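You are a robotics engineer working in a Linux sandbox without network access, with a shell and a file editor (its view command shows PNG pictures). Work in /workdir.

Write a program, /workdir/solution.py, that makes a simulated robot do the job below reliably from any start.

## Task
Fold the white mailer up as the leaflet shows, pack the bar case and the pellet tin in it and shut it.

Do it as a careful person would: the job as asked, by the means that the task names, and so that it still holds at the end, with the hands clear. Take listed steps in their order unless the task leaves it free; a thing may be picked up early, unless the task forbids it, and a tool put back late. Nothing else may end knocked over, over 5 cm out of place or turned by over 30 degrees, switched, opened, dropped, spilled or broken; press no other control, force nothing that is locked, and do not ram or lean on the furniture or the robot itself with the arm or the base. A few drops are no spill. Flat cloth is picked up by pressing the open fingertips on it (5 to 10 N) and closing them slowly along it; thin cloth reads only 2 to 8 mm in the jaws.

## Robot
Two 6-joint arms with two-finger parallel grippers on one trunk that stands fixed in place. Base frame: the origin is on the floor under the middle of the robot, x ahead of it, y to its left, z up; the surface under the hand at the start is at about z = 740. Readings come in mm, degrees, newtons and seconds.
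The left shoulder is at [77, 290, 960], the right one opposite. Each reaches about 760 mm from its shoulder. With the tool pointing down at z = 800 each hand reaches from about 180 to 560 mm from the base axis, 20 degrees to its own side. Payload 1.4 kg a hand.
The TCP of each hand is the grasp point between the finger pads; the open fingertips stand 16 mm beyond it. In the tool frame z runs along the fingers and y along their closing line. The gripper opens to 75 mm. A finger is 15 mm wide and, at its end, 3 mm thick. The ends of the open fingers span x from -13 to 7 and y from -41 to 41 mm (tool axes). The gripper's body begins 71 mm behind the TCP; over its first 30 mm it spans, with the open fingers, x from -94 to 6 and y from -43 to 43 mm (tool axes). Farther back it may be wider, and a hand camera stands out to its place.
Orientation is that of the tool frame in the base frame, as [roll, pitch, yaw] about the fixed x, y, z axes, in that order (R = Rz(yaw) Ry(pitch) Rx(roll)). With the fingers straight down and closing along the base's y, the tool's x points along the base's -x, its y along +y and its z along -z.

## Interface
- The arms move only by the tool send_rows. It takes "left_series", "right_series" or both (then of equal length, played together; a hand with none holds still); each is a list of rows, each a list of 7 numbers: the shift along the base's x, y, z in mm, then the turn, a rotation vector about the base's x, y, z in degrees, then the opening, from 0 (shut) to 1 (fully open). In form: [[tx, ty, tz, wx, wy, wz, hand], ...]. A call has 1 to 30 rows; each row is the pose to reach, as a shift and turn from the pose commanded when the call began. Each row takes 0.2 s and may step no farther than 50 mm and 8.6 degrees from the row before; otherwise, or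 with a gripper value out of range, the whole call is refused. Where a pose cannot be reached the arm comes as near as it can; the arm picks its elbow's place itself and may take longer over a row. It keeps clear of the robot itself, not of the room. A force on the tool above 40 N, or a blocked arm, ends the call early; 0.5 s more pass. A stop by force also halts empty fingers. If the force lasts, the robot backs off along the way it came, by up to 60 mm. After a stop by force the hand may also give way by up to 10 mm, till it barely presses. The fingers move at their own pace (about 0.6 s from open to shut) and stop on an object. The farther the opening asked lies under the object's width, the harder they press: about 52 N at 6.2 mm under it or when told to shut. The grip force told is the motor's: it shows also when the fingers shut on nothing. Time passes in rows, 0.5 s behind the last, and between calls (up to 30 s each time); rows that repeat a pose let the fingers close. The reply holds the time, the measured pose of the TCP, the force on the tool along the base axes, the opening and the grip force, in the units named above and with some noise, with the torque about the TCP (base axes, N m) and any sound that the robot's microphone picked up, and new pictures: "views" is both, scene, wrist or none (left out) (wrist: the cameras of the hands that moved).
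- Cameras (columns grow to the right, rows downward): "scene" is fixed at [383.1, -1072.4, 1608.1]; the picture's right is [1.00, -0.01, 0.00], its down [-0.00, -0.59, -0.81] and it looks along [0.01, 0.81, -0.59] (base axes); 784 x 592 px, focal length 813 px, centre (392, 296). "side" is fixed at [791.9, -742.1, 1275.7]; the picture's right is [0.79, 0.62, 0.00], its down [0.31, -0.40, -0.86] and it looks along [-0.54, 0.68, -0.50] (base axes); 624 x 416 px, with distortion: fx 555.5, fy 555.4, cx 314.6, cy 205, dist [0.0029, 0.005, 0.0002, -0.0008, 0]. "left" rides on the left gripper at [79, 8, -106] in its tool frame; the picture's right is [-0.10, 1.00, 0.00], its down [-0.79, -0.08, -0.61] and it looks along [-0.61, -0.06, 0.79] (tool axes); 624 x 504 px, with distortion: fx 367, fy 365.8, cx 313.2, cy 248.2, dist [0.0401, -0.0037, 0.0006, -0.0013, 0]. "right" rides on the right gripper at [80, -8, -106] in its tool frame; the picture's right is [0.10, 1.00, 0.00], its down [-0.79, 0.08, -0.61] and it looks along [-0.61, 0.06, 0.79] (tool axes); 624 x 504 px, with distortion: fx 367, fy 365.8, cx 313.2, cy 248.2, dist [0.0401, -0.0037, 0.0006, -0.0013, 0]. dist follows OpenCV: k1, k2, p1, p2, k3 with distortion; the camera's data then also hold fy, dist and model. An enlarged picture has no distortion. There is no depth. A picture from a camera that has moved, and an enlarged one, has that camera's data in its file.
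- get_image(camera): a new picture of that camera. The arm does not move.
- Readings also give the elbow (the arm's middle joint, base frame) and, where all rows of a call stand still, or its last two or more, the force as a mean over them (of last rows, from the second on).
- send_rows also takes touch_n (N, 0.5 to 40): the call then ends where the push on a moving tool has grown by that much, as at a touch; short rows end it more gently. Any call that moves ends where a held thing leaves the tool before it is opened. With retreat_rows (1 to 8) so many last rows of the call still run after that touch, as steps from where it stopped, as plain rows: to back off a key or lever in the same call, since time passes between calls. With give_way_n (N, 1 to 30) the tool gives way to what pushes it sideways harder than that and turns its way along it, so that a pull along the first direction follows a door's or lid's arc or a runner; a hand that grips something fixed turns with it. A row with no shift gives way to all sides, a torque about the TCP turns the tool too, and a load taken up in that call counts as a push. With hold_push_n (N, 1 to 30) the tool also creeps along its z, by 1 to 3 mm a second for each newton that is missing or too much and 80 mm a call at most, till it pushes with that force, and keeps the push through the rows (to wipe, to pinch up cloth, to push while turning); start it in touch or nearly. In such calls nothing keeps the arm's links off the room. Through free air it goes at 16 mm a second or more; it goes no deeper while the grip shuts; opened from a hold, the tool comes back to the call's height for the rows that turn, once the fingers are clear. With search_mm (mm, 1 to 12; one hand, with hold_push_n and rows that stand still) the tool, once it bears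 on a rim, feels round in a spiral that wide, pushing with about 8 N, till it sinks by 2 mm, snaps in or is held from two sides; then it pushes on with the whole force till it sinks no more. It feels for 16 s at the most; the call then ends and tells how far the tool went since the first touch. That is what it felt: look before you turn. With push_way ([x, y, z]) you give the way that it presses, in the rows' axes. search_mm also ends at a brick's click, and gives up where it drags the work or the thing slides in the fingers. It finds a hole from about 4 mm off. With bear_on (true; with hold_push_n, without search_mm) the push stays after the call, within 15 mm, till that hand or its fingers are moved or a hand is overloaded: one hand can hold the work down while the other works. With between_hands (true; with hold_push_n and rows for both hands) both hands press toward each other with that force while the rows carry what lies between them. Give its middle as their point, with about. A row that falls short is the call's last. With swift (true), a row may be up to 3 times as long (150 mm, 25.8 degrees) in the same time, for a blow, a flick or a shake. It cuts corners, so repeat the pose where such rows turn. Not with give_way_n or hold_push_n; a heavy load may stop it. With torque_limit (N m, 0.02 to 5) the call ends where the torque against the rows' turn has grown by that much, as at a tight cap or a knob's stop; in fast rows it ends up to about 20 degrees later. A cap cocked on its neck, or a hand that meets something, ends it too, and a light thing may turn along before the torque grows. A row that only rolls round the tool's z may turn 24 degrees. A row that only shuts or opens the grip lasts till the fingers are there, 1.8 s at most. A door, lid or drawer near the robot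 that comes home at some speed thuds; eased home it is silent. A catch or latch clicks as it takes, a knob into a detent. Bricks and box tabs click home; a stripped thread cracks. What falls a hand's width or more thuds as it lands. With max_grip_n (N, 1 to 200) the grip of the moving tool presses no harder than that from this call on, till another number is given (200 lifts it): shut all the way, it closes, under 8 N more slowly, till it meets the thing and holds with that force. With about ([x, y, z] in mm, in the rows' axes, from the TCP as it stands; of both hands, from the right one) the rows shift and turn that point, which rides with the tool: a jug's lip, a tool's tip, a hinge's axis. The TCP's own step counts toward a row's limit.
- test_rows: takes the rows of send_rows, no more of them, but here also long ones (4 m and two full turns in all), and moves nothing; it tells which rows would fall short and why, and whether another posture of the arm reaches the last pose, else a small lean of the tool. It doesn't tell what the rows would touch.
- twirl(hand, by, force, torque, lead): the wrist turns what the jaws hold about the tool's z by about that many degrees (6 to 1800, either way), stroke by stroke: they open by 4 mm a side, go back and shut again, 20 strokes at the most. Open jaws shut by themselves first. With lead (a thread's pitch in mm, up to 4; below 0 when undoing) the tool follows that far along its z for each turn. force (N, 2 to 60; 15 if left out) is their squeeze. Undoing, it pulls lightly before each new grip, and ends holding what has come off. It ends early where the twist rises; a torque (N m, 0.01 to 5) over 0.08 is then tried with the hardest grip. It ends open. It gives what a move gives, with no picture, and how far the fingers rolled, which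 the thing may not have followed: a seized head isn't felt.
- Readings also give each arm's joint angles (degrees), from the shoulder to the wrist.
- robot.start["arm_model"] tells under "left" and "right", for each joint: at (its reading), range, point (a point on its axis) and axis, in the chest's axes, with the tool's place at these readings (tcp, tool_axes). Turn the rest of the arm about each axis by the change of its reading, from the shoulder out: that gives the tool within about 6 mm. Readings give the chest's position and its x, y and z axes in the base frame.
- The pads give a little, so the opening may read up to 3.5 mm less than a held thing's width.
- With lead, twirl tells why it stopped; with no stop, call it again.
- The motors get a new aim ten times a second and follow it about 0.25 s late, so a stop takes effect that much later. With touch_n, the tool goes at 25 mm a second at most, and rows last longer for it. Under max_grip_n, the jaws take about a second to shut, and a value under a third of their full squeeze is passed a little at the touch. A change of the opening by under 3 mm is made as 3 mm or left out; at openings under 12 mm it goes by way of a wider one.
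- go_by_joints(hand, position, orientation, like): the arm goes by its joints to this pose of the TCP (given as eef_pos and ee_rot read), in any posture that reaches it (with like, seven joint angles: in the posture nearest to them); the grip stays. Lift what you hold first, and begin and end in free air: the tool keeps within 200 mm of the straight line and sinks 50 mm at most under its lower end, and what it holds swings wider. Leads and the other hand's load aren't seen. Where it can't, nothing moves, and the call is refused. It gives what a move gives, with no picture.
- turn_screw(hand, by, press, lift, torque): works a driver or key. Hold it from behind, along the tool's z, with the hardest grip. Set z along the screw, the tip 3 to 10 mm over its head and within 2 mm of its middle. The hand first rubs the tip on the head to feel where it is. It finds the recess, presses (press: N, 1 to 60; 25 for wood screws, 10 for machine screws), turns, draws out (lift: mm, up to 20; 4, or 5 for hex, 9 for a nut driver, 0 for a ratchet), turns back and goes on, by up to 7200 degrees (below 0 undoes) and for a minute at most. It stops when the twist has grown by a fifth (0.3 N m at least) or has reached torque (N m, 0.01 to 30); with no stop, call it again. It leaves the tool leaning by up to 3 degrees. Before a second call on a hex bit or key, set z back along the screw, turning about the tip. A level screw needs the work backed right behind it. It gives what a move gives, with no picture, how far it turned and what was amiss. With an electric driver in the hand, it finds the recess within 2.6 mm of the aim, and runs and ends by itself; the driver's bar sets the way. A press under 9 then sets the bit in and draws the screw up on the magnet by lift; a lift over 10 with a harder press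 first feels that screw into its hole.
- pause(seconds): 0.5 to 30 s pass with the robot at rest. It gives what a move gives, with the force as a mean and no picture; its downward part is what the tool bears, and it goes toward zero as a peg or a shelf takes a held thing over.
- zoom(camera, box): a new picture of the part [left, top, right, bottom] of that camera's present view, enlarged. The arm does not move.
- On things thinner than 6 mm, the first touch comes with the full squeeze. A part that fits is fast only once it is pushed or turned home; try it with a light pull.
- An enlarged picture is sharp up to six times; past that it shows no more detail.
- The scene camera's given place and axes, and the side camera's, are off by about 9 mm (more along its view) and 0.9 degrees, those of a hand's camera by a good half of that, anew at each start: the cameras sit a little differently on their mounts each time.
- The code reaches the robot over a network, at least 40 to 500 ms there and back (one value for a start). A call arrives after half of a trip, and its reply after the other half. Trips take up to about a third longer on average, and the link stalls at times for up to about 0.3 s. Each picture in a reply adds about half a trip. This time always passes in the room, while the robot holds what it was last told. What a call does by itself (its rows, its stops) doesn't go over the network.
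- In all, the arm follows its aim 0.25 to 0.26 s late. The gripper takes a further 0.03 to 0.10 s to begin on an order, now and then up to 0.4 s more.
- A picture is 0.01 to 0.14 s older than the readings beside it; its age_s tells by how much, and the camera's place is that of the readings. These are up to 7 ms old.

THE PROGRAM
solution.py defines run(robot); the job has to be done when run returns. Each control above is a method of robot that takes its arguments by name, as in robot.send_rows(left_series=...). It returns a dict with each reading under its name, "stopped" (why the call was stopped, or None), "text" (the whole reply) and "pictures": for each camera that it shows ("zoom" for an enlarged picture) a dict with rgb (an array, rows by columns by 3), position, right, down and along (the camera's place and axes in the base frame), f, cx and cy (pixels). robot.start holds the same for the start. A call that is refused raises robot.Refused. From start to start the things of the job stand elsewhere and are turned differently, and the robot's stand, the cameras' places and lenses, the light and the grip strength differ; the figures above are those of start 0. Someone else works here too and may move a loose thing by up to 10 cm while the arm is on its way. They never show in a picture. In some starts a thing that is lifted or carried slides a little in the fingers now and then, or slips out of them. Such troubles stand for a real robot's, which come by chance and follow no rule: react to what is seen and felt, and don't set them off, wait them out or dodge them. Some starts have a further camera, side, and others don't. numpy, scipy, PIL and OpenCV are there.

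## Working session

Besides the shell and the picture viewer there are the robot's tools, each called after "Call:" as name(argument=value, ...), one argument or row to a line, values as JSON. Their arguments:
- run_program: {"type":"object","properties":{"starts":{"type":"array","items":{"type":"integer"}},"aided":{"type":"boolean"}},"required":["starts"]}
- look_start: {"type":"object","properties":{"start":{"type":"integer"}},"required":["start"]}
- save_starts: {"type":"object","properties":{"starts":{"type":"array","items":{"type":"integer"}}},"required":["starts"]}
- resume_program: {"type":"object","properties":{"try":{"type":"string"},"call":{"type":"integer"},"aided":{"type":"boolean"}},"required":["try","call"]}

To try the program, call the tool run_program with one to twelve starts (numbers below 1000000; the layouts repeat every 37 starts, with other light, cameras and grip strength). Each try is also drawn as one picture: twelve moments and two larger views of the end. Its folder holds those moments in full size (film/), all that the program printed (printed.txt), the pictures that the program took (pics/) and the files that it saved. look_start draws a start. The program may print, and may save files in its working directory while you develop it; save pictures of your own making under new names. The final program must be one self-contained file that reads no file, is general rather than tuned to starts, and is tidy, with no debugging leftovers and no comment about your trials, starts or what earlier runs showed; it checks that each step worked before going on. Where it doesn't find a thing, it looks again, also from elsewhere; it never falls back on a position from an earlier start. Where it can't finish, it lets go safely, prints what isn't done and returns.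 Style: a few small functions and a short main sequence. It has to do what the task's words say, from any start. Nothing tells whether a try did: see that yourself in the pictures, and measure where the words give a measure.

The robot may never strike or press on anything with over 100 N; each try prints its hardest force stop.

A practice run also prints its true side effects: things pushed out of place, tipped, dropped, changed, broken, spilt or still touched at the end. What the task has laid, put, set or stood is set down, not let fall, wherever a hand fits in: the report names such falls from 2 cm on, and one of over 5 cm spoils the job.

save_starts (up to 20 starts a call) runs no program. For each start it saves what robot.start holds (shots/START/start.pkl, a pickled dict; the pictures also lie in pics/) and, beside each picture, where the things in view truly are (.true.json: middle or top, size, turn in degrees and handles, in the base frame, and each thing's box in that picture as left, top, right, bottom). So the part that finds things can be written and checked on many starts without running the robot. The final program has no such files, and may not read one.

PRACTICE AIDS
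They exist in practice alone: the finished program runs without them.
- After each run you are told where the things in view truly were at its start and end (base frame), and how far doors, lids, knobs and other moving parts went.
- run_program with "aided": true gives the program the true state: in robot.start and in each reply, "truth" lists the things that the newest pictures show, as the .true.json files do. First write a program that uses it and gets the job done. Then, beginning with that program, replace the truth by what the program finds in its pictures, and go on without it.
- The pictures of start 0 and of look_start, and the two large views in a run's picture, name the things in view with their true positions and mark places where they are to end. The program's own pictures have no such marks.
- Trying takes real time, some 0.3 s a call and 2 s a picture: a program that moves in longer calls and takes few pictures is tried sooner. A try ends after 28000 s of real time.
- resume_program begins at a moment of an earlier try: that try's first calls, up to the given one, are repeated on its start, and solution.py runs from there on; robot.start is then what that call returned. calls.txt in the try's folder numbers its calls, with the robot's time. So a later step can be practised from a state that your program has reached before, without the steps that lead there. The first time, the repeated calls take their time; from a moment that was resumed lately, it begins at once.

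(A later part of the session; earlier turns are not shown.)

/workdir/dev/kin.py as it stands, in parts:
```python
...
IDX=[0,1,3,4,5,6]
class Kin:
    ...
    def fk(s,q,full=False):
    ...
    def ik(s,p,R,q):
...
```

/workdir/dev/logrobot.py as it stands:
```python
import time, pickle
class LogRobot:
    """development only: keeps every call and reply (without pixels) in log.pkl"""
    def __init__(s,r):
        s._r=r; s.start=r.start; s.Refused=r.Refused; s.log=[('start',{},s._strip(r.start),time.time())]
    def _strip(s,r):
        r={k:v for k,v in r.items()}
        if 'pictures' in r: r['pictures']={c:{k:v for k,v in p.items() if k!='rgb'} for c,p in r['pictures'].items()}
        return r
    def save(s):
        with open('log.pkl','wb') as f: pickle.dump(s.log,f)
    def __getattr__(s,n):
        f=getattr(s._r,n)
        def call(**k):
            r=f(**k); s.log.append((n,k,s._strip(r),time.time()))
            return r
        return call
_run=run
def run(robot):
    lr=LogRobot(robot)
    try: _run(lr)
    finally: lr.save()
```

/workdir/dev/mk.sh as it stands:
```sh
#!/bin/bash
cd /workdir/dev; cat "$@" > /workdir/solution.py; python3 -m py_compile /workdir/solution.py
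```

```bash
mkdir -p /workdir/dev/old; cd /workdir/dev; mv e[1-9].py old/; cat > core.py <<'EOF'
"""Folds a roll-end mailer from its flat blank, packs the bar case and the pellet tin, and shuts it."""
from collections import namedtuple

import cv2
import numpy as np
from scipy.spatial.transform import Rotation

TABLE = 740.0
UP = np.array([0.0, 0.0, 1.0])
STIFFNESS = np.array([80, 80, 80, 12, 10, 10.0])  # of the joints, N m per radian
JOINTS = [0, 1, 3, 4, 5, 6]  # the readings list one more joint, which is fixed


class Failed(Exception):
    """A step of the job could not be done."""


# ---------------------------------------------------------------- geometry

def vec(*values):
    return np.array(values, float)


def unit(v):
    return np.asarray(v, float) / np.linalg.norm(v)


def cos(degrees):
    return np.cos(np.radians(degrees))


def sin(degrees):
    return np.sin(np.radians(degrees))


def turn(axis, degrees):
    x, y, z = unit(axis)
    k = np.array([[0, -z, y], [z, 0, -x], [-y, x, 0]])
    return np.eye(3) + sin(degrees) * k + (1 - cos(degrees)) * k @ k


def rotvec(matrix):
    return np.degrees(Rotation.from_matrix(matrix).as_rotvec())


def from_rotvec(degrees):
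    return Rotation.from_rotvec(np.radians(degrees)).as_matrix()


def heading(degrees):
    return vec(cos(degrees), sin(degrees), 0)


def tool(camera, lean=None, tilt=0):
    """Fingers down with the camera on the given side, then the wrist leant over by tilt toward lean."""
    x = unit(camera)
    upright = np.column_stack([x, np.cross(-UP, x), -UP])
    return turn(np.cross(UP, lean), tilt) @ upright if tilt else upright


# ---------------------------------------------------------------- arms

# The end of a finger (+1 or -1 along the tool's y; 0 is midway between them) at point, pushing with force.
Aim = namedtuple('Aim', 'point axes width force finger', defaults=(0.0, (0, 0, 0), 0))


def fingertip(width, finger):
    return vec(0, finger * (width / 2 + 1), 16)


class Arm:
    def __init__(self, name, start):
        model, chest = start['arm_model'][name], vec(*start['chest position'])
        self.name = name
        self.side = 1 if name == 'left' else -1
        self.zero, self.limits = np.array(model['at'])[JOINTS], np.array(model['range'])[JOINTS]
        self.pivots = np.array(model['point'])[JOINTS] + chest
        self.axes = np.array(model['axis'])[JOINTS]
        self.tcp, self.tool_axes = model['tcp'] + chest, np.array(model['tool_axes']).T
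        self.read(start)
        self.command = (self.position, self.rotation, self.width)
        self.aim = Aim(self.tip(), self.rotation, self.width)

    def read(self, reply):
        self.position = vec(*reply[self.name + '_eef_pos'])
        self.rotation = Rotation.from_euler('xyz', reply[self.name + '_ee_rot'], degrees=True).as_matrix()
        self.width = reply[self.name + '_gripper_width']
        self.joints = np.array(reply[self.name + '_joint angles'])[JOINTS]
        self.force = -vec(*reply.get(self.name + '_mean force', reply[self.name + '_ft_force']))

    def tip(self, finger=0):
        return self.position + self.rotation @ fingertip(self.width, finger)

    def forward(self, joints):
        """The TCP, the tool's axes and the Jacobian (mm and radians) at these joint angles."""
        rotation, shift, pivots, axes = np.eye(3), np.zeros(3), [], []
        for pivot, axis, angle in zip(self.pivots, self.axes, joints - self.zero):
            pivots.append(rotation @ pivot + shift)
            axes.append(rotation @ axis)
            rotation = rotation @ turn(axis, angle)
            shift = pivots[-1] - rotation @ pivot
        position = rotation @ self.tcp + shift
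        jacobian = np.vstack([np.cross(axes, position - pivots).T, np.transpose(axes)])
        return position, rotation @ self.tool_axes, jacobian

    def solve(self, position, rotation):
        """Joint angles, wrist up, that come nearest to this pose, and by how many mm they miss it."""
        reach = position - self.pivots[0]
        joints = vec(-self.side * np.degrees(np.arctan2(reach[1], reach[0])), 35, 105, 50, 90, 0)
        scale = vec(1, 1, 1, 200, 200, 200)
        for _ in range(60):
            at, axes, jacobian = self.forward(joints)
            error = np.r_[position - at, np.radians(rotvec(rotation @ axes.T))] * scale
            if np.linalg.norm(error) < 0.02:
                break
            jacobian = jacobian * scale[:, None]
            step = np.degrees(np.linalg.solve(jacobian.T @ jacobian + 4 * np.eye(6), jacobian.T @ error))
            joints = np.clip(joints + step * min(1, 30 / abs(step).max()), *self.limits.T)
        return joints, np.linalg.norm(error)

    def posture(self, aim):
        """Joint angles to command for this aim: the soft joints must be led past it to give its force."""
        offset = aim.axes @ fingertip(aim.width, aim.finger)
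        joints, miss = self.solve(aim.point - offset, aim.axes)
        if miss > 5:
            raise Failed(f'the {self.name} hand cannot reach {np.round(aim.point)}')
        torque = self.forward(joints)[2].T @ np.r_[aim.force, np.cross(offset, aim.force)] / 1000
        return joints + np.degrees(torque / STIFFNESS)

    def pose(self, aim):
        position, rotation = aim.point - aim.axes @ fingertip(aim.width, aim.finger), aim.axes
        joints = self.posture(aim)
        led, led_axes, _ = self.forward(joints)
        return led, led_axes, aim.width


def pose_gap(a, b):
    return np.linalg.norm(b[0] - a[0]), np.linalg.norm(rotvec(b[1] @ a[1].T)), abs(b[2] - a[2])


def between(a, b, share):
    rotation = from_rotvec(share * rotvec(b[1] @ a[1].T)) @ a[1]
    return a[0] + share * (b[0] - a[0]), rotation, a[2] + share * (b[2] - a[2])


class Rig:
    """Both arms, moved through lists of aims."""

    def __init__(self, robot):
        self.robot = robot
        self.left, self.right = Arm('left', robot.start), Arm('right', robot.start)

    def note(self, reply):
        self.left.read(reply)
        self.right.read(reply)
        return reply

    def play(self, poses, hold=0):
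        """Sends each arm its list of poses, one a row."""
        count = max(map(len, poses.values())) + hold
        poses = {arm: rows + rows[-1:] * (count - len(rows)) for arm, rows in poses.items()}
        for first in range(0, count, 30):
            series = {arm.name + '_series': [
                [*map(float, p - arm.command[0]), *map(float, rotvec(r @ arm.command[1].T)), float(w / 75)]
                for p, r, w in rows[first:first + 30]] for arm, rows in poses.items()}
            reply = self.note(self.robot.send_rows(**series))
            for arm, rows in poses.items():
                arm.command = rows[first:first + 30][-1]
                if reply['stopped']:
                    arm.command = (arm.position, arm.rotation, arm.command[2])
            if reply['stopped']:
                raise Failed('a move was stopped: ' + str(reply['stopped']))

    def rows(self, arm, aims, step):
        """Straight lines through the aims, in steps of at most this many mm."""
        rows = [arm.command]
        for aim in aims:
            last, pose = rows[-1], arm.pose(aim)
            count = int(np.ceil(max(np.divide(pose_gap(last, pose), (step, 8, 25)).max(), 1e-6)))
            rows += [between(last, pose, (i + 1) / count) for i in range(count)]
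        arm.aim = aims[-1]
        return rows[1:]

    def move(self, arm, *aims, step=30, hold=0):
        self.play({arm: self.rows(arm, aims, step)}, hold)

    def swing_rows(self, arm, aim):
        """Rows through free air that turn every joint evenly, so that none meets its limit on the way."""
        first, last = arm.solve(*arm.command[:2])[0], arm.posture(aim)
        fine = [(*arm.forward(first + s * (last - first))[:2], aim.width) for s in np.linspace(0, 1, 121)]
        floor = min(fine[0][0][2], fine[-1][0][2])
        fine = [(vec(p[0], p[1], max(p[2], floor)), r, w) for p, r, w in fine]
        rows = [arm.command]
        for pose, following in zip(fine, fine[1:]):
            shift, angle, _ = pose_gap(rows[-1], following)
            if shift > 48 or angle > 8.4:
                rows.append(pose)
        arm.aim = aim
        return rows[1:] + fine[-1:]

    def swing(self, *pairs):
        """Takes each (arm, aim) through free air, all at once."""
        self.play({arm: self.swing_rows(arm, aim) for arm, aim in pairs})
        for arm, _ in pairs:
            shift, angle, _ = pose_gap(arm.command, (arm.position, arm.rotation, 0))
            if shift > 15 or angle > 5:
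                print('short', arm.name, shift, angle)
                arm.command = (arm.position, arm.rotation, arm.command[2])
EOF
cat > sim.py <<'EOF'
"""local replica (development only)"""
import numpy as np, mujoco, pickle, cv2, os
from scipy.spatial.transform import Rotation as Rot
from scipy.spatial import ConvexHull
from kin import Kin, IDX
A=lambda *a: np.array(a,float)
ST=pickle.load(open('/workdir/shots/24/start.pkl','rb'))
Q0=A(0,0,90,0,90,0)
def S(v,k=1e-3): return ' '.join(f'{x*k:.6g}' for x in np.ravel(v))
def mir(p,s): return [(s*x,y) for x,y in p]
def fl(p,s): return [(x,s*y) for x,y in p]
EAR=[(95,57.5),(141,57.5),(145,61.5),(145,97.5),(120,111.5),(95,113)]
WING=[(87,118.5),(97,120.5),(110,127.5),(122,138.5),(139,162.5),(139,195.5),(87,213.5)]
TUCK=[(82.5,219.5),(82.5,250),(80.6,259.6),(75.2,267.7),(67,273.1),(57.5,275)]
R_=lambda x0,x1,y0,y1:[(x0,y0),(x1,y0),(x1,y1),(x0,y1)]
PAN={'base':(None,None,None,[R_(-98.2,98.2,-54,54)],0),
 'front wall':('base',(0,-54),(-1,0),[R_(-95,95,-115,-54)],190),'back wall':('base',(0,54),(1,0),[R_(-95,95,54,115)],190),
 'lid':('back wall',(0,115),(1,0),[R_(-87,87,115,219.5)],174),'tuck flap':('lid',(0,219.5),(1,0),[TUCK+mir(TUCK,-1)[::-1]],165)}
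for n,s in(('right',1),('left',-1)):
    ax=(0,-s)
    PAN[n+' front ear']=('front wall',(95*s,-85),ax,[mir(fl(EAR,-1),s)],56); PAN[n+' back ear']=('back wall',(95*s,85),ax,[mir(EAR,s)],56)
    PAN[n+' outer wall']=('base',(98.2*s,0),ax,[mir(R_(98.2,159.3,-55.5,55.5),s)],108)
    PAN[n+' wall top']=(n+' outer wall',(159.3*s,0),ax,[mir(R_(159.3,166.1,-52,52),s)],104)
    PAN[n+' inner wall']=(n+' wall top',(166.1*s,0),ax,[mir([(166.1,-51.5),(225,-48.7),(225,48.7),(166.1,51.5)],s)],103)
    PAN[n+' lid wing']=('lid',(86.8*s,166),ax,[mir(WING,s)],95)
HINGES=[k for k in PAN if k!='base']
def build(box,case,tin,mu,muf,edge):
    meshes=[]
    def mesh(v):
        meshes.append(f'<mesh name="m{len(meshes)}" vertex="{S(v)}"/>'); return f'm{len(meshes)-1}'
    def panel(n):
        par,piv,ax,polys,L=PAN[n]; s=f'<body name="{n}">' if par else f'<body name="{n}" pos="{S([box[0],box[1],741.5])}" euler="0 0 {box[2]}"><freejoint/>'
        if par: s+=f'<joint name="{n}" pos="{S([*piv,0])}" axis="{ax[0]} {ax[1]} 0" range="-90 180" armature="2e-5" damping="{L*2e-5}" frictionloss="{L*0.8e-4}"/>'
        for p in polys: s+=f'<geom class="card" name="{n}" type="mesh" mesh="{mesh([(x,y,z) for x,y in p for z in(-1.5,1.5)])}"/>'
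        return s+''.join(panel(k) for k in PAN if PAN[k][0]==n)+'</body>'
    arms='';act='';eq=''
    for h in('left','right'):
        k=Kin(ST['arm_model'][h]); p,R,J,pts,axs=k.fk(Q0,True); T=lambda *v:p+R@A(*v); y=pts[0][1]
        G=lambda t,a,b,r,n,c='.2 .2 .2 1':f'<geom class="arm" name="{h} {n}" type="{t}" fromto="{S(a)} {S(b)}" size="{r/1000}" rgba="{c}"/>'
        B=lambda n,x,y_,z:f'<geom class="arm" name="{h} {n}" type="mesh" mesh="{mesh([T(a,b,c) for a in x for b in y_ for c in z])}"/>'
        geoms=['',G('capsule',pts[1],pts[2],35,'upper','.8 .8 .8 1'),G('capsule',pts[2]+A(50,0,60),pts[3],30,'fore','.8 .8 .8 1'),
          G('cylinder',A(399,y,1320),A(399,y,1378),30,'j5')+G('cylinder',A(325,y-35,1284),A(325,y+35,1284),32,'j4'),G('cylinder',A(372,y,1284),A(425,y,1284),29,'j6'),
          G('cylinder',T(-44,0,-135),T(-44,0,-90),29,'body')+B('rail',(-88,6),(-43,43),(-90,-74))+B('stick',(-20,80),(-4,4),(-122,-114))+B('camera',(76,102),(-20,20),(-128,-102))]
        mass=[(0.2,pts[1]),(1.4,(pts[1]+pts[2])/2),(1.0,(pts[2]+pts[3])/2),(.45,A(385,y,1330)),(.4,A(400,y,1284)),(.6,T(-40,0,-95))]
        s=''
        for i in range(6):
            s+=f'<body name="{h}{i}" gravcomp="1"><inertial pos="{S(mass[i][1])}" mass="{mass[i][0]}" diaginertia="{S([mass[i][0]*(6e-3 if i in(1,2) else 6e-4)]*3,1)}"/><joint name="{h}{i}" pos="{S(pts[i])}" axis="{S(axs[i],1)}" armature="{.03 if i<3 else .004}" damping="{5 if i<3 else 1.0}" frictionloss="{[.45,.5,.5,.08,.06,.05][i]}" solreffriction="0.005 1" solimpfriction="0.99 0.999 0.001"/>'+geoms[i]
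            act+=f'<position name="{h}{i}" joint="{h}{i}" kp="{[80,80,80,12,10,10][i]}"/>'
        s+=f'<site name="{h}" pos="{S(p)}" xyaxes="{S(R[:,0],1)} {S(R[:,1],1)}"/>'
        for f in(1,-1):
            def sl(z,x0,i,o): return [T(x,f*yy,z) for x in(x0,6) for yy in(i,o)]
            parts=[sl(16,-4,0,3)+sl(-10,-28,0,6.5),sl(-10,-28,0,6.5)+sl(-48,-63,1.7,17),sl(-48,-63,1.7,17)+sl(-62,-94,2.5,21)+sl(-74,-94,2.5,21)]
            s+=f'<body name="{h}f{f}" gravcomp="1"><inertial pos="{S(T(-20,f*10,-40))}" mass=".07" diaginertia="1e-4 1e-4 1e-4"/><joint name="{h}f{f}" type="slide" axis="{S(R[:,1]*f,1)}" armature="1" damping="100" range="-0.002 0.0376"/>'+''.join(f'<geom class="finger" name="{h} finger{f} {j}" type="mesh" mesh="{mesh(v)}"/>' for j,v in enumerate(parts))+'</body>'
        eq+=f'<joint joint1="{h}f1" joint2="{h}f-1" solref="0.004 1" solimp=".99 .999 .001"/>'
        act+=f'<position name="{h}g" joint="{h}f1" kp="16000" forcerange="-60 60"/>'
        arms+=s+'</body>'*6
    xml=f'''<mujoco><option timestep="0.002" integrator="implicitfast" cone="elliptic" impratio="10"/>
<default><geom solref="0.005 1" solimp="0.99 0.999 0.001" friction="1 0.005 0.0001"/>
<default class="card"><geom density="150" priority="1" friction="{mu} 0.001 0.0001" rgba=".95 .95 .95 1" contype="1" conaffinity="7" solimp="0.995 0.999 0.001"/></default>
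<default class="arm"><geom contype="2" conaffinity="1" rgba=".25 .25 .25 1"/></default>
<default class="finger"><geom contype="2" conaffinity="1" priority="2" friction="{muf} 0.002 0.0001" rgba=".35 .35 .4 1" solimp="0.998 0.9995 0.001"/></default></default>
<asset>{''.join(meshes)}</asset><worldbody>
<geom name="table" type="box" pos="{S([edge+350,0,720])}" size=".35 .8 .02" rgba=".8 .6 .35 1" contype="1" conaffinity="7"/>
<geom name="platform" type="box" pos="0 0 .86" size=".135 .45 .035" rgba=".1 .1 .1 1" contype="0" conaffinity="0"/>
{panel_xml}{arms}
<body name="bar case" pos="{S([*case[:2],748.5])}" euler="0 0 {case[2]}"><freejoint/><geom name="bar case" type="box" size=".063 .0215 .0085" mass=".1" rgba=".1 .3 .7 1" contype="1" conaffinity="7" friction=".5"/></body>
<body name="pellet tin" pos="{S([*tin[:2],748.5])}"><freejoint/><geom name="pellet tin" type="cylinder" size=".026 .0085" mass=".05" rgba=".6 .6 .65 1" contype="1" conaffinity="7" friction=".5"/></body>
</worldbody><contact>{''.join(f'<exclude body1="{n} outer wall" body2="{n} inner wall"/>' for n in('left','right'))}</contact><equality>{eq}</equality><actuator>{act}</actuator></mujoco>''' if (panel_xml:=panel('base')) else ''
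    return xml
class Refused(Exception): pass
class Sim:
    Refused=Refused
    def __init__(s,box=(345,-67,-90),case=(400,430,0),tin=(400,-430),mu=.45,muf=.8,edge=150,err=0,seed=0,my=1.25e-3):
        s.m=m=mujoco.MjModel.from_xml_string(build(box,case,tin,mu,muf,edge)); s.d=d=mujoco.MjData(m); rs=np.random.RandomState(seed)
        s.H=('left','right'); s.kin={h:Kin(ST['arm_model'][h]) for h in s.H}
        s.qa={h:[m.joint(f'{h}{i}').qposadr[0] for i in range(6)] for h in s.H}; s.ua={h:[m.actuator(f'{h}{i}').id for i in range(6)] for h in s.H}
        s.off={h:(rs.randn(3)*err*A(1,1,.6),Rot.from_rotvec(np.radians(rs.randn(3)*err*.8)).as_matrix()) for h in s.H}
        s.hj=[m.joint(n).id for n in HINGES]; s.hq=m.jnt_qposadr[s.hj]; s.My=A(*[PAN[n][4] for n in HINGES])*my; s.tmax=np.zeros(len(HINGES)); s.creep=np.zeros(len(HINGES))
        s.cmd={}; s.q={}; s.w={}; s.latched={}; s.frames=[]; s.every=None; s.notes=set(); s.fmax=0; s.watch=True
        for h in s.H:
            s.q[h]=np.array(ST[h+'_joint angles'])[IDX]; d.qpos[s.qa[h]]=d.ctrl[s.ua[h]]=np.radians(s.q[h]-Q0); s.w[h]=75.
            for f in(1,-1): d.joint(f'{h}f{f}').qpos=.0375
            d.actuator(h+'g').ctrl=.0375; s.cmd[h]=s.read(h,*s.kin[h].fk(s.q[h]))
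        s.crease(0); mujoco.mj_forward(m,d); s.start={**s.reply(),'arm_model':ST['arm_model']}; s.faces=None
    def read(s,h,p,R): return p+s.off[h][0],R@s.off[h][1]
    def true(s,h,p,R): return p-s.off[h][0],R@s.off[h][1].T
    def set_hinges(s,**k):
        for n,a in k.items():
            i=HINGES.index(n.replace('_',' ')); s.d.qpos[s.hq[i]]=s.m.qpos_spring[s.hq[i]]=np.radians(a); s.tmax[i]=a/.55+8
        s.crease(0); mujoco.mj_forward(s.m,s.d)
    def crease(s,dt):
        m,d=s.m,s.d; th=np.degrees(d.qpos[s.hq]); s.tmax=np.maximum(s.tmax,abs(th)); rg=np.maximum(12,.45*s.tmax+4.4); tp=np.degrees(m.qpos_spring[s.hq])
        rev=np.maximum(12,.45*rg); e=th-tp; load=e>.5*rg
        dc=np.where(load,(.12*rg-s.creep)*dt/15,0); s.creep=np.where(load,s.creep+dc,s.creep*np.exp(-dt/2)); tp=tp+dc
        tp=np.clip(tp,th-rg,th+rev); m.qpos_spring[s.hq]=np.radians(tp); m.jnt_stiffness[s.hj]=s.My/np.radians(rg)
        b=d.body('base'); Rb=b.xmat.reshape(3,3); d.qfrc_applied[:]=0
        for n,sg in(('right',1),('left',-1)):
            w=d.body(n+' inner wall'); P=w.xpos+w.xmat.reshape(3,3)@A(sg*.225,0,0); loc=Rb.T@(P-b.xpos)*1000; gap=A(sg*91.4,0,2.2)-loc
            if abs(gap[0])<2 and abs(gap[2])<2.5: s.latched.setdefault(n,d.time)
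            if n in s.latched:
                F=Rb@(gap*A(1,0,1))*1.0; mujoco.mj_applyFT(m,d,F,np.zeros(3),P,w.id,d.qfrc_applied); mujoco.mj_applyFT(m,d,-F,np.zeros(3),P,b.id,d.qfrc_applied)
    def run(s,T,path=None):
        m,d=s.m,s.d; t0=d.time
        while d.time<t0+T-1e-6:
            for h in s.H:
                if path and h in path:
                    Q=path[h]; u=np.clip((d.time-t0-.17)/.2,0,len(Q)-1); i=min(int(u),len(Q)-2); v=Q[i]+(u-i)*(Q[i+1]-Q[i])
                    d.ctrl[s.ua[h]]=np.radians(v[:6]-Q0); s.w[h]=v[6]
                a=d.actuator(h+'g'); a.ctrl=a.ctrl+np.clip((s.w[h] if s.w[h]>.5 else -3)/2000-a.ctrl,-.0625*.006,.0625*.006)
            n=1 if s.latched else 3
            for _ in range(3//n): mujoco.mj_step(m,d,n); s.crease(.002*n)
            k=int(d.time/.1)
            if k!=getattr(s,'k',0):
                s.k=k
                if s.watch and k%2==0: s.check()
                if s.every and k%int(s.every*10)==0: s.snap()
    def check(s):
        m,d=s.m,s.d
        if not hasattr(s,'pairs'):
            g=lambda h:[i for i in range(m.ngeom) if m.geom(i).name.startswith(h+' ') and m.geom_contype[i]==2]
            s.G={h:g(h) for h in s.H}; s.plat=m.geom('platform').id; s.pairs=True; s.near={}
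        def dist(a,b,key):
            if np.linalg.norm(d.geom_xpos[a]-d.geom_xpos[b])-m.geom_rbound[a]-m.geom_rbound[b]>.03: return
            x=mujoco.mj_geomDistance(m,d,a,b,.04,None)*1000
            if 0!=x<30 and x<s.near.get(key,(99,))[0]: s.near[key]=(round(x),round(d.time,1),m.geom(a).name,m.geom(b).name)
        for a in s.G['left']:
            for b in s.G['right']: dist(a,b,'hands')
        for h in s.H:
            for a in s.G[h][2:]: dist(a,s.plat,h+' platform')
        for c in d.contact:
            a,b=sorted((m.geom(c.geom1).name,m.geom(c.geom2).name),key=lambda n:m.geom(n).contype[0]!=2)
            if m.geom(a).contype[0]==2 and not a.endswith((' 0',' 1')): s.notes.add(a+' x '+b)
    def report(s):
        r=[*sorted(s.notes),*getattr(s,'near',{}).items()]; s.notes=set(); s.near={}; return r
    def angles(s): return dict(zip(HINGES,np.degrees(s.d.qpos[s.hq])))
    def truth(s):
        T=[]
        for n,b in(('white mailer','base'),('bar case',)*2,('pellet tin',)*2):
            B=s.d.body(b); R=B.xmat.reshape(3,3); T.append(dict(name=n,centre=list(np.round(B.xpos*1000)),yaw=float(np.round(np.degrees(np.arctan2(R[1,0],R[0,0])))),tilt=float(np.round(np.degrees(np.arccos(min(1,R[2,2])))))))
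        return T+[dict(name='white mailer '+n,now=round(float(a),1)) for n,a in s.angles().items()]
    def reply(s,**k):
        r={'stopped':None,'text':'','clock':round(s.d.time,1),'chest position':[0,0,960],'truth':s.truth(),'pictures':{},**k}
        for h in s.H:
            q=np.degrees(s.d.qpos[s.qa[h]])+Q0; p,R,J,_,_=s.kin[h].fk(q,True); J[:3]/=1000; p,R=s.read(h,p,R)
            F=-np.linalg.solve(J.T,s.d.actuator_force[s.ua[h]]); s.fmax=max(s.fmax,np.linalg.norm(F[:3]))
            r.update({h+'_eef_pos':list(p),h+'_ee_rot':list(Rot.from_matrix(R).as_euler('xyz',True)),h+'_ft_force':list(F[:3]),h+'_gripper_width':max(0,round(float(s.d.joint(h+'f1').qpos[0])*2000,1)),h+'_grip_force':abs(s.d.actuator(h+'g').force[0]),h+'_joint angles':list(np.insert(q,2,0))})
        return r
    def send_rows(s,left_series=None,right_series=None,views=None,**kw):
        path={}
        for h,rows in(('left',left_series),('right',right_series)):
            if not rows: continue
            rows=np.array(rows); assert len(rows)<=30; p0,R0=s.cmd[h]; Q=[np.r_[s.q[h],s.w[h]]]; last=(p0,R0)
            for r in rows:
                p,R=p0+r[:3],Rot.from_rotvec(np.radians(r[3:6])).as_matrix()@R0
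                if np.linalg.norm(p-last[0])>50 or np.degrees(Rot.from_matrix(R@last[1].T).magnitude())>8.6 or not 0<=r[6]<=1: raise Refused(f'step too long {p-last[0]} {r}')
                last=(p,R); q,e=s.kin[h].ik(*s.true(h,p,R),Q[-1][:6]); Q.append(np.r_[q,r[6]*75])
                if e>3: s.notes.add(f'{h} SHORT at {s.d.time:.0f}s')
            s.cmd[h]=last if e<3 else s.read(h,*s.kin[h].fk(q)); s.q[h]=q; path[h]=np.array(Q); n=len(rows)
        s.run(.2*n+.65,path); return s.reply()
    def pause(s,seconds): s.run(seconds); return s.reply()
    def get_image(s,camera): s.run(.1); return s.reply()
    def zoom(s,camera,box): return s.get_image(camera)
    # ---- drawing
    def draw(s,eye,at,f=700,size=(480,360),up=(0,0,1),hide=()):
        m,d=s.m,s.d
        if s.faces is None:
            s.faces=[]
            for g in range(m.ngeom):
                t=m.geom_type[g]; z=m.geom_size[g]
                if t==7: i=m.geom_dataid[g]; V=m.mesh_vert[m.mesh_vertadr[i]:m.mesh_vertadr[i]+m.mesh_vertnum[i]].astype(float)
                elif t==6: V=np.array([(a,b,c) for a in(-1,1) for b in(-1,1) for c in(-1,1)])*z
                else: V=np.array([(z[0]*np.cos(a),z[0]*np.sin(a),c*z[1]) for a in np.arange(10)*np.pi/5 for c in(-1,1)])
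                Hh=ConvexHull(V); E=np.unique(np.round(Hh.equations,4),axis=0); F=[]
                for e in E:
                    P=V[abs(V@e[:3]+e[3])<6e-5]
                    if len(P)<3: continue
                    c=P.mean(0); u=P[0]-c; v=np.cross(e[:3],u); F.append((P[np.argsort(np.arctan2((P-c)@v,(P-c)@u))],e[:3]))
                s.faces.append(F)
        eye=A(*eye)/1000; fw=A(*at)/1000-eye; fw/=np.linalg.norm(fw); rt=np.cross(fw,up); rt/=np.linalg.norm(rt); C=np.array([rt,np.cross(fw,rt),fw]); W,H=size
        img=np.full((H,W,3),170,np.uint8); Z=np.zeros((H,W),np.float32); ids=np.zeros((H,W),np.int32); U,Vv=np.meshgrid((np.arange(W)-W/2)/f,(np.arange(H)-H/2)/f); k=0
        for g,F in enumerate(s.faces):
            if any(x in m.geom(g).name for x in hide): continue
            R=d.geom_xmat[g].reshape(3,3); t=C@(d.geom_xpos[g]-eye); M=C@R
            for P,n in F:
                P=P@M.T+t; nn=M@n; dd=nn@P[0]; k+=1
                if dd>=0: continue
                if P[:,2].min()<.02:
                    Q=[]
                    for a,b in zip(P,np.roll(P,-1,0)):
                        if a[2]>=.02: Q.append(a)
                        if (a[2]<.02)!=(b[2]<.02): Q.append(a+(b-a)*(.02-a[2])/(b[2]-a[2]))
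                    if len(Q)<3: continue
                    P=np.array(Q)
                uv=P[:,:2]/P[:,2:]*f+(W/2,H/2); x0,y0=np.clip(np.floor(uv.min(0)),0,size).astype(int); x1,y1=np.clip(np.ceil(uv.max(0))+1,0,size).astype(int)
                if x1<=x0 or y1<=y0: continue
                mk=np.zeros((y1-y0,x1-x0),np.uint8); cv2.fillConvexPoly(mk,np.round((uv-(x0,y0))*16).astype(np.int32),1,shift=4); sl=np.s_[y0:y1,x0:x1]
                iz=np.minimum((nn[0]*U[sl]+nn[1]*Vv[sl]+nn[2])/dd,1/P[:,2].min()); w=(mk>0)&(iz>Z[sl]); Z[sl][w]=iz[w]; ids[sl][w]=k
                img[sl][w]=np.clip(m.geom_rgba[g][2::-1]*255*(.68+.32*(R@n)@A(-.3,.45,.84)),0,255)
        e=(ids!=np.roll(ids,1,0))|(ids!=np.roll(ids,1,1)); img[e]=img[e]*.6
        return img
    views=[((0,-500,350),(0,0,50))]
    def snap(s,tag=''):
        c=s.d.body('base').xpos*1000; c[2]=740
        for e,a in s.views:
            im=s.draw(c+e,c+a,hide=('upper','fore','platform')); cv2.putText(im,f'{s.d.time:.1f} {tag}',(4,16),0,.55,(0,0,200),1); s.frames.append(im)
    def film(s,cols=4,out='/tmp/f.png',n=16):
        F=s.frames; F=[F[int(i)] for i in np.linspace(0,len(F)-1,n)] if len(F)>n else F; F=F+[F[0]*0]*(-len(F)%cols)
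        cv2.imwrite(out,np.vstack([np.hstack(F[i:i+cols]) for i in range(0,len(F),cols)])); s.frames=[]
    def save(s,f):
        pickle.dump(dict(d=(s.d.qpos.copy(),s.d.qvel.copy(),s.d.ctrl.copy(),s.d.time,s.m.qpos_spring.copy()),a={k:getattr(s,k) for k in('cmd','q','w','latched','tmax','off')}),open(f,'wb'))
    def load(s,f):
        x=pickle.load(open(f,'rb')); s.d.qpos[:],s.d.qvel[:],s.d.ctrl[:],s.d.time,s.m.qpos_spring[:]=x['d']; s.__dict__.update(x['a']); mujoco.mj_forward(s.m,s.d); s.crease(0); s.start={**s.reply(),'arm_model':ST['arm_model']}
if __name__=='__main__':
    import time
    s=Sim(); t=time.time(); s.run(2); print(time.time()-t,s.truth()[:3],sum(s.m.body_mass[s.m.body(n).id] for n in PAN)); s.snap()
    s.set_hinges(front_wall=85,back_wall=85,right_front_ear=70,right_back_ear=70,left_inner_wall=80); s.run(1); t=time.time(); s.snap(); print(time.time()-t)
    s.frames.append(s.draw((900,-700,1200),(350,0,850),f=500)); s.film(3)
EOF
python3 sim.py; python3 - <<'EOF'
import json
for n in(3,31,11,20,5,35,6): print(n,[ (x['centre'],x['yaw']) for x in json.load(open(f'/workdir/shots/{n}/pics/000_scene.true.json'))['things'] if x['name'] in('white mailer','bar case','pellet tin')])
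EOF
```

```text
0.15010714530944824 [{'name': 'white mailer', 'centre': [np.float64(345.0), np.float64(-67.0), np.float64(741.0)], 'yaw': -90.0, 'tilt': 0.0}, {'name': 'bar case', 'centre': [np.float64(400.0), np.float64(430.0), np.float64(748.0)], 'yaw': 0.0, 'tilt': 0.0}, {'name': 'pellet tin', 'centre': [np.float64(400.0), np.float64(-430.0), np.float64(748.0)], 'yaw': 0.0, 'tilt': 0.0}] 0.052069063397325685
0.018421411514282227
3 [([483.0, -65.0, 741.0], 2.0), ([363.0, 310.0, 748.0], 138.0), ([533.0, -338.0, 748.0], -179.0)]
31 [([340.0, -176.0, 741.0], -5.0), ([277.0, 290.0, 748.0], 70.0), ([487.0, -362.0, 748.0], -113.0)]
11 [([395.0, 51.0, 741.0], -20.0), ([361.0, 461.0, 748.0], 179.0), ([345.0, -191.0, 748.0], -72.0)]
20 [([466.0, 47.0, 741.0], 158.0), ([419.0, 293.0, 748.0], -116.0), ([518.0, -259.0, 748.0], 48.0)]
5 [([391.0, -150.0, 741.0], -172.0), ([364.0, 141.0, 748.0], -75.0), ([284.0, -482.0, 748.0], -37.0)]
35 [([405.0, 5.0, 741.0], 168.0), ([276.0, 263.0, 748.0], -176.0), ([465.0, -329.0, 748.0], -151.0)]
6 [([381.0, -90.0, 741.0], -152.0), ([241.0, 170.0, 748.0], 152.0), ([352.0, -415.0, 748.0], 158.0)]
```

View /tmp/f.png

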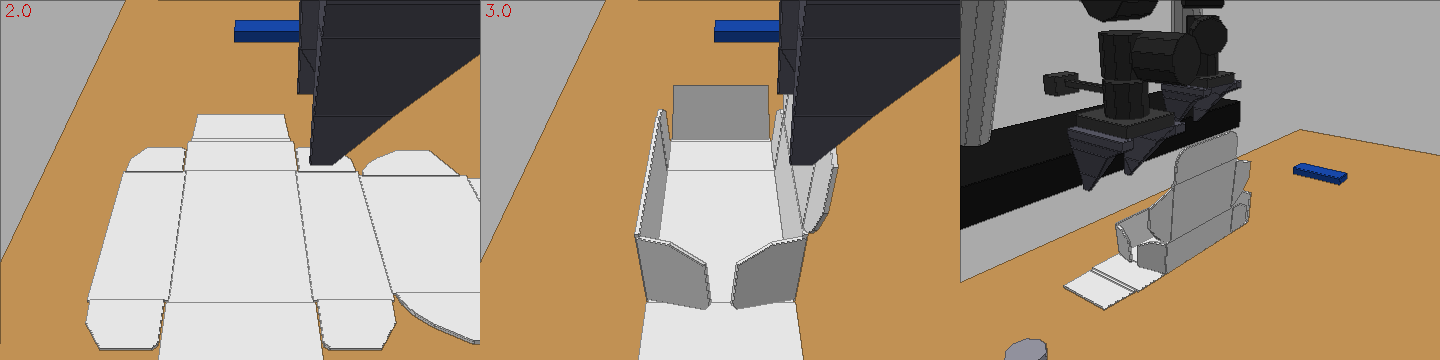

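```bash
cd /workdir/dev; cat > truthsee.py <<'EOF'


# ---------------------------------------------------------------- (aided) seeing
TRUTH = {}
_note = Rig.note


def _take(reply):
    for x in reply.get('truth') or []:
        TRUTH[x['name'].replace('white mailer ', '')] = x


def note(self, reply):
    _take(reply)
    return _note(self, reply)


Rig.note = note


class Box:
    def __init__(self, x, y, yaw):
        self.centre, self.yaw = vec(x, y, TABLE), yaw
        self.axes = turn(UP, yaw)
        self.x, self.y = self.axes.T[:2]

    def at(self, x, y, z=0):
        return self.centre + self.axes @ vec(x, y, z)


def locate(rig):
    if not TRUTH:
        _take(rig.robot.start)
    m = TRUTH['white mailer']
    return Box(*m['centre'][:2], m['yaw'])


def status(rig, tag, camera=None):
    if camera:
        rig.note(rig.robot.get_image(camera=camera))
    m, box = TRUTH['white mailer'], locate(rig)
    short = lambda n: ''.join(w[0] for w in n.split()).upper() if ' ' in n else n
    f = lambda v: ','.join(f'{x:.0f}' for x in v)
    print(f"{tag}: box {f(m['centre'][:2])},{m['yaw']:.0f} tilt {m['tilt']:.0f} |",
          ' '.join(f"{short(k)}{v['now']:.0f}" for k, v in TRUTH.items() if abs(v.get('now', 0)) > 2.5), '|',
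          *[f"{a.name[0].upper()} {f(box.axes.T @ (a.tip(a.aim.finger) - box.centre))} F {f(box.axes.T @ a.force)} w{a.width:.0f}" for a in (rig.left, rig.right) if a.position[2] < 960 and abs(a.position[1]) < 330],
          *(rig.robot.report() if hasattr(rig.robot, 'report') else ()))
    if hasattr(rig.robot, 'snap'):
        rig.robot.snap(tag)
EOF
cat > steps.py <<'EOF'


# ---------------------------------------------------------------- moves

def raised(aim, by):
    return aim._replace(point=aim.point + by * UP, force=(0, 0, 0))


def rest_aim(arm):
    return Aim(vec(340, 290 * arm.side, 930), tool(heading(180)), 75)


def press(rig, arm, aim, height=30):
    """Comes down from above and leans on the aim."""
    rig.move(arm, raised(aim, height))
    rig.move(arm, raised(aim, 1), aim, step=12)


def lift_off(rig, arm, by=40):
    rig.move(arm, raised(arm.aim, 2), raised(arm.aim, by), step=20)


def slide(rig, box, x, y, yaw):
    """Presses both fingertips on the blank and takes it to a new place."""
    arm = rig.right
    change = yaw - box.yaw
    camera = heading(-140 - change / 2)
    aim = Aim(box.at(0, 35, 3), tool(camera), 75, -5 * UP)
    rig.swing((arm, raised(aim, 60)))
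    press(rig, arm, aim)
    goal = Box(x, y, yaw).at(0, 35, 3)
    rig.move(arm, *[aim._replace(point=aim.point + s * (goal - aim.point), axes=turn(UP, s * change) @ aim.axes)
                    for s in np.linspace(0, 1, 9)], step=15, hold=1)
    status(rig, 'slid')
    lift_off(rig, arm, 60)


class Crease:
    """A crease through point; out is the way that its flap lies before folding, toward the way that it folds."""

    def __init__(self, point, out, toward=UP):
        self.point, self.out, self.toward = point, out, toward

    def along(self, angle):
        return cos(angle) * self.out + sin(angle) * self.toward

    def aim(self, angle, radius, axes, force, width=0, finger=0):
        """A fingertip on the flap's outer face, pushing square to it."""
        normal = self.along(angle + 90)
        return Aim(self.point + radius * self.along(angle) - 4 * normal, axes, width, force * normal, finger)


def carry_edge(rig, arm, crease, length, axes, thrust, lift, top):
    """Nothing fits under a flat flap: a finger pushes against its edge and takes it up by friction."""
    finger = 1 if axes[:, 1] @ crease.out > 0 else -1
    aim = Aim(crease.point + (length + 7) * crease.out - 1.5 * UP, axes, 75, -3 * UP, finger)
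    press(rig, arm, aim)
    level = arm.tip(finger)[2] - crease.point[2]
    status(rig, 'down')
    edge = lambda angle, force: aim._replace(point=crease.point + level * UP + length * crease.along(angle), force=force)
    rig.move(arm, aim._replace(point=edge(0, 0).point + 7 * crease.out, force=-UP), edge(0, -thrust * crease.out - 1.5 * UP), step=5)
    status(rig, 'pushed')
    arc = lambda a: edge(a, -thrust * crease.along(a) + lift * min(1, a / 15) * crease.along(a + 90))
    rig.move(arm, *map(arc, (3, 8, 15, 25)), step=5)
    status(rig, 'carried')
    rig.move(arm, *map(arc, np.linspace(25, top, 7)[1:]), step=12)
    status(rig, 'carried')
    rig.move(arm, edge(top, (0, 0, 0)), aim._replace(point=edge(top, 0).point + 20 * crease.along(top), force=(0, 0, 0)), step=10)


def raise_walls(rig):
    box, left, right = locate(rig), rig.left, rig.right
    from_back = lambda tilt: tool(-box.x, box.y, tilt)
    from_front = lambda tilt: tool(-box.x, -box.y, tilt)
    back, front = Crease(box.at(0, 54, 1.5), box.y), Crease(box.at(0, -54, 1.5), -box.y)

    hold = Aim(box.at(0, 25, 3), from_front(30), 0, -13 * UP + 2 * box.y)
    rig.swing((right, raised(hold, 50)), (left, Aim(box.at(0, 282, 50), from_back(17), 75, finger=1)))
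    press(rig, right, hold)
    carry_edge(rig, left, back, 221, from_back(17), 6, 1.2, 55)
    status(rig, 'lid up', 'scene')

    lift_off(rig, right, 60)
    push = Aim(box.at(0, 175, 3), from_back(10), 0, -3 * UP)
    rig.swing((right, Aim(box.at(30, -150, 40), from_front(45))), (left, raised(push, 170)))
    rig.move(left, raised(push, 80))
    press(rig, left, push, 70)
    status(rig, 'tipped', 'scene')
    under = front.aim(12, 40, from_front(45), 0)
    under = under._replace(point=under.point + 30 * box.x)
    rig.move(right, Aim(box.at(30, -130, 6), under.axes), under, step=15)
    status(rig, 'under')
    rig.move(left, raised(push, 2), raised(push, 110), step=15)
    status(rig, 'dropped')
    hold = Aim(box.at(20, 20, 3), from_back(20), 0, -15 * UP)
    rig.move(left, raised(hold, 100))
    press(rig, left, hold)
    status(rig, 'held')
    front = Crease(box.at(25, -54, 1.5), -box.y)
    for angles in (20, 35, 50), (70, 90, 110), (130, 145, 158):
        rig.move(right, *[front.aim(a, 44, from_front(45 if a < 60 else 35), 5) for a in angles], step=8)
        status(rig, 'front')
    rig.note(rig.robot.pause(seconds=2))
    rig.move(right, *[front.aim(a, 44, from_front(35), 0) for a in (140, 110, 80, 55)], step=12)
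    status(rig, 'front free', 'scene')
EOF
cat > t1.py <<'EOF'
import sys,time
from sim import *
exec(''.join(open(f).read() for f in('core.py','truthsee.py','steps.py')))
s=Sim(box=(345,-67,-90)); s.views=[((650,0,200),(0,40,70))]; rig=Rig(s); t=time.time()
try:
    rig.swing((rig.left,rest_aim(rig.left)))
    slide(rig,locate(rig),330,-40,0); raise_walls(rig)
finally: s.film(); print(time.time()-t)
EOF
python3 t1.py
```

```text
slid: box 328,-63,-89 tilt 0 |  | L -352,18,190 F -1,-4,-1 w75 R -64,15,4 F 4,-6,-5 w75
1.7907779216766357Traceback (most recent call last):
  File "/workdir/dev/t1.py", line 7, in <module>
    slide(rig,locate(rig),330,-40,0); raise_walls(rig)
                                      ~~~~~~~~~~~^^^^^
  File "<string>", line 335, in raise_walls
  File "<string>", line 203, in swing
  File "<string>", line 189, in swing_rows
  File "<string>", line 126, in posture
Failed: the right hand cannot reach [353. -63. 793.]
```

View /tmp/f.png

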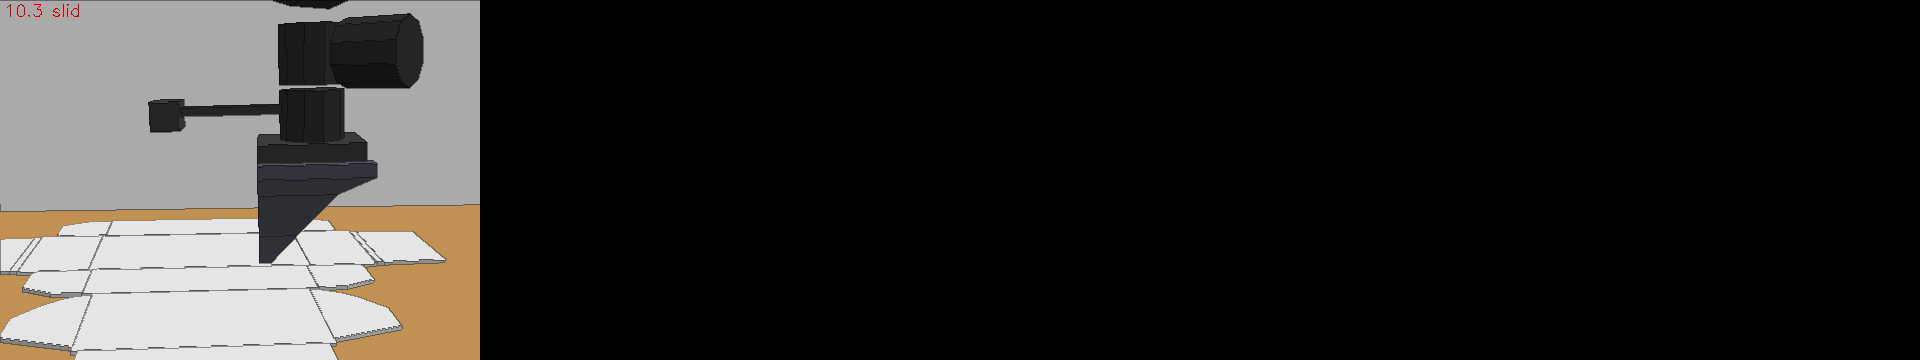

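```bash
cd /workdir/dev; python3 - <<'EOF'
s=open('steps.py').read()
a=s.index('def slide'); b=s.index('class Crease')
s=s[:a]+'''def slide(rig, box, goal):
    """Presses a fingertip of each hand on the blank and takes it, by a quarter turn at most, toward the goal."""
    quarter = int(np.floor((box.yaw + 50) / 90))
    yaw = min(goal.yaw, 90 * quarter + 45)
    middle, spots = vec(0, 35, 0), [vec(135, 0, 3), vec(-135, 0, 3)] if quarter % 2 else [vec(0, -85, 3), vec(0, 185, 3)]
    spots.sort(key=lambda spot: -box.at(*spot)[1])
    hands = list(zip((rig.left, rig.right), spots))

    def aim(arm, spot, share):
        axes = turn(UP, box.yaw + share * (yaw - box.yaw))
        centre = (1 - share) * box.at(*middle) + share * goal.at(*middle)
        return Aim(centre + axes @ (spot - middle), tool(heading(-160 * arm.side * -1), heading(110 * arm.side), 15), 0, -3 * UP)

    rig.swing(*[(arm, raised(aim(arm, spot, 0), 45)) for arm, spot in hands])
    rig.together({arm: [raised(aim(arm, spot, 0), 1), aim(arm, spot, 0)] for arm, spot in hands}, step=15)
    status(rig, 'pressed')
    rig.together({arm: [aim(arm, spot, s) for s in np.linspace(0, 1, 13)] for arm, spot in hands}, step=18, hold=1)
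    status(rig, 'slid')
    rig.together({arm: [raised(arm.aim, 2), raised(arm.aim, 45)] for arm, _ in hands}, step=20)


'''+s[b:]
open('steps.py','w').write(s)
s=open('core.py').read()
s=s.replace('''    def move(self, arm, *aims, step=30, hold=0):
        self.play({arm: self.rows(arm, aims, step)}, hold)
''','''    def move(self, arm, *aims, step=30, hold=0):
        self.together({arm: aims}, step, hold)
''')
a=s.index('    def rows(self'); b=s.index('    def move(self')
s=s[:a]+'''    def together(self, aims, step=30, hold=0):
        """Takes each arm along straight lines through its aims, in steps of at most this many mm."""
        rows = {arm: [arm.command] for arm in aims}
        for stage in zip(*aims.values()):
            legs = {arm: (rows[arm][-1], arm.pose(aim)) for arm, aim in zip(aims, stage)}
            count = max(1, *(int(np.ceil(np.divide(pose_gap(*leg), (step, 8, 25)).max())) for leg in legs.values()))
            for (arm, leg), aim in zip(legs.items(), stage):
                rows[arm] += [between(*leg, (i + 1) / count) for i in range(count)]
                arm.aim = aim
        self.play({arm: poses[1:] for arm, poses in rows.items()}, hold)

'''+s[b:]
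s=s.replace('''        position, rotation = aim.point - aim.axes @ fingertip(aim.width, aim.finger), aim.axes
        joints = self.posture(aim)
        led, led_axes, _ = self.forward(joints)
        return led, led_axes, aim.width
''','''        return (*self.forward(self.posture(aim))[:2], aim.width)
''')
open('core.py','w').write(s)
EOF
cat > t1.py <<'EOF'
import sys,time
from sim import *
exec(''.join(open(f).read() for f in('core.py','truthsee.py','steps.py')))
s=Sim(box=(345,-67,-90)); s.views=[((650,0,200),(0,40,70))]; rig=Rig(s); t=time.time()
try:
    for i in range(2): slide(rig,locate(rig),Box(330,-40,0))
    s.frames=[]; raise_walls(rig)
finally: s.film(); print(time.time()-t)
EOF
python3 t1.py
```

```text
pressed: box 345,-67,-90 tilt 0 |  | L -136,-1,4 F -1,-1,-4 w0 R 137,-0,4 F -1,-1,-4 w0
slid: box 341,-47,-81 tilt 0 |  | L -130,-101,4 F -1,-4,-3 w0 R 99,38,4 F -4,5,-6 w0 ('left platform', (-34, 6.0, 'left camera', 'platform'))
pressed: box 341,-47,-81 tilt 0 |  | L -136,-1,4 F -1,-1,-4 w0 R 135,-1,4 F 1,-1,-4 w0 ('left platform', (-39, 7.0, 'left camera', 'platform'))
slid: box 337,-37,-75 tilt 0 |  | L -129,-84,4 F -1,-5,-4 w0 R 114,28,4 F -4,5,-6 w0 ('left platform', (-33, 13.4, 'left camera', 'platform'))Traceback (most recent call last):
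  File "/workdir/dev/t1.py", line 7, in <module>
    s.frames=[]; raise_walls(rig)
                 ~~~~~~~~~~~^^^^^
  File "<string>", line 339, in raise_walls
  File "<string>", line 201, in swing
  File "<string>", line 187, in swing_rows
  File "<string>", line 126, in posture
Failed: the left hand cannot reach [607.  42. 790.]

During handling of the above exception, another exception occurred:

Traceback (most recent call last):
  File "/workdir/dev/t1.py", line 8, in <module>
    finally: s.film(); print(time.time()-t)
             ~~~~~~^^
  File "/workdir/dev/sim.py", line 207, in film
    F=s.frames; F=[F[int(i)] for i in np.linspace(0,len(F)-1,n)] if len(F)>n else F; F=F+[F[0]*0]*(-len(F)%cols)
                                                                                          ~^^^
IndexError: list index out of range
```

View /tmp/f.png

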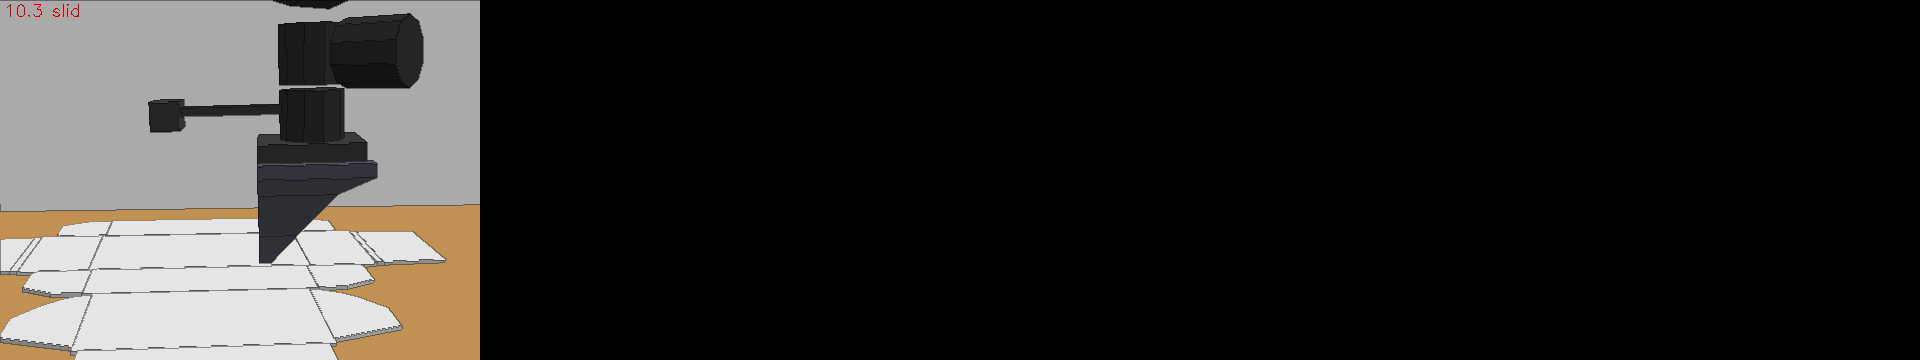

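```bash
cd /workdir/dev; sed -i 's/tool(heading(-160 \* arm.side \* -1), heading(110 \* arm.side), 15)/tool(heading(110 * arm.side))/' steps.py
cat > x1.py <<'EOF'


def run(robot):
    rig = Rig(robot)
    box = locate(rig)
    if box.centre[0] == 340:
        return raise_walls(rig)
    if box.centre[0] == 345:
        for i in range(2):
            slide(rig, locate(rig), Box(330, -40, 0))
        return
    arm = rig.right
    rig.swing((rig.left, rest_aim(rig.left)))
    for force, axes in (3, tool(heading(180))), (8, tool(heading(180))), (3, tool(heading(180), heading(-90), 30)):
        box = locate(rig)
        aim = Aim(box.at(0, 0, 3), axes, 0, -force * UP)
        rig.swing((arm, raised(aim, 40)))
        press(rig, arm, aim)
        status(rig, f'pressed {force}')
        for dy in -25, -50, -10, 20:
            rig.move(arm, aim._replace(point=aim.point + vec(0, dy, 0)), step=10)
            status(rig, f'dy {dy}')
        lift_off(rig, arm)
EOF
./mk.sh core.py truthsee.py steps.py x1.py logrobot.py
```

```text
(no output)
```

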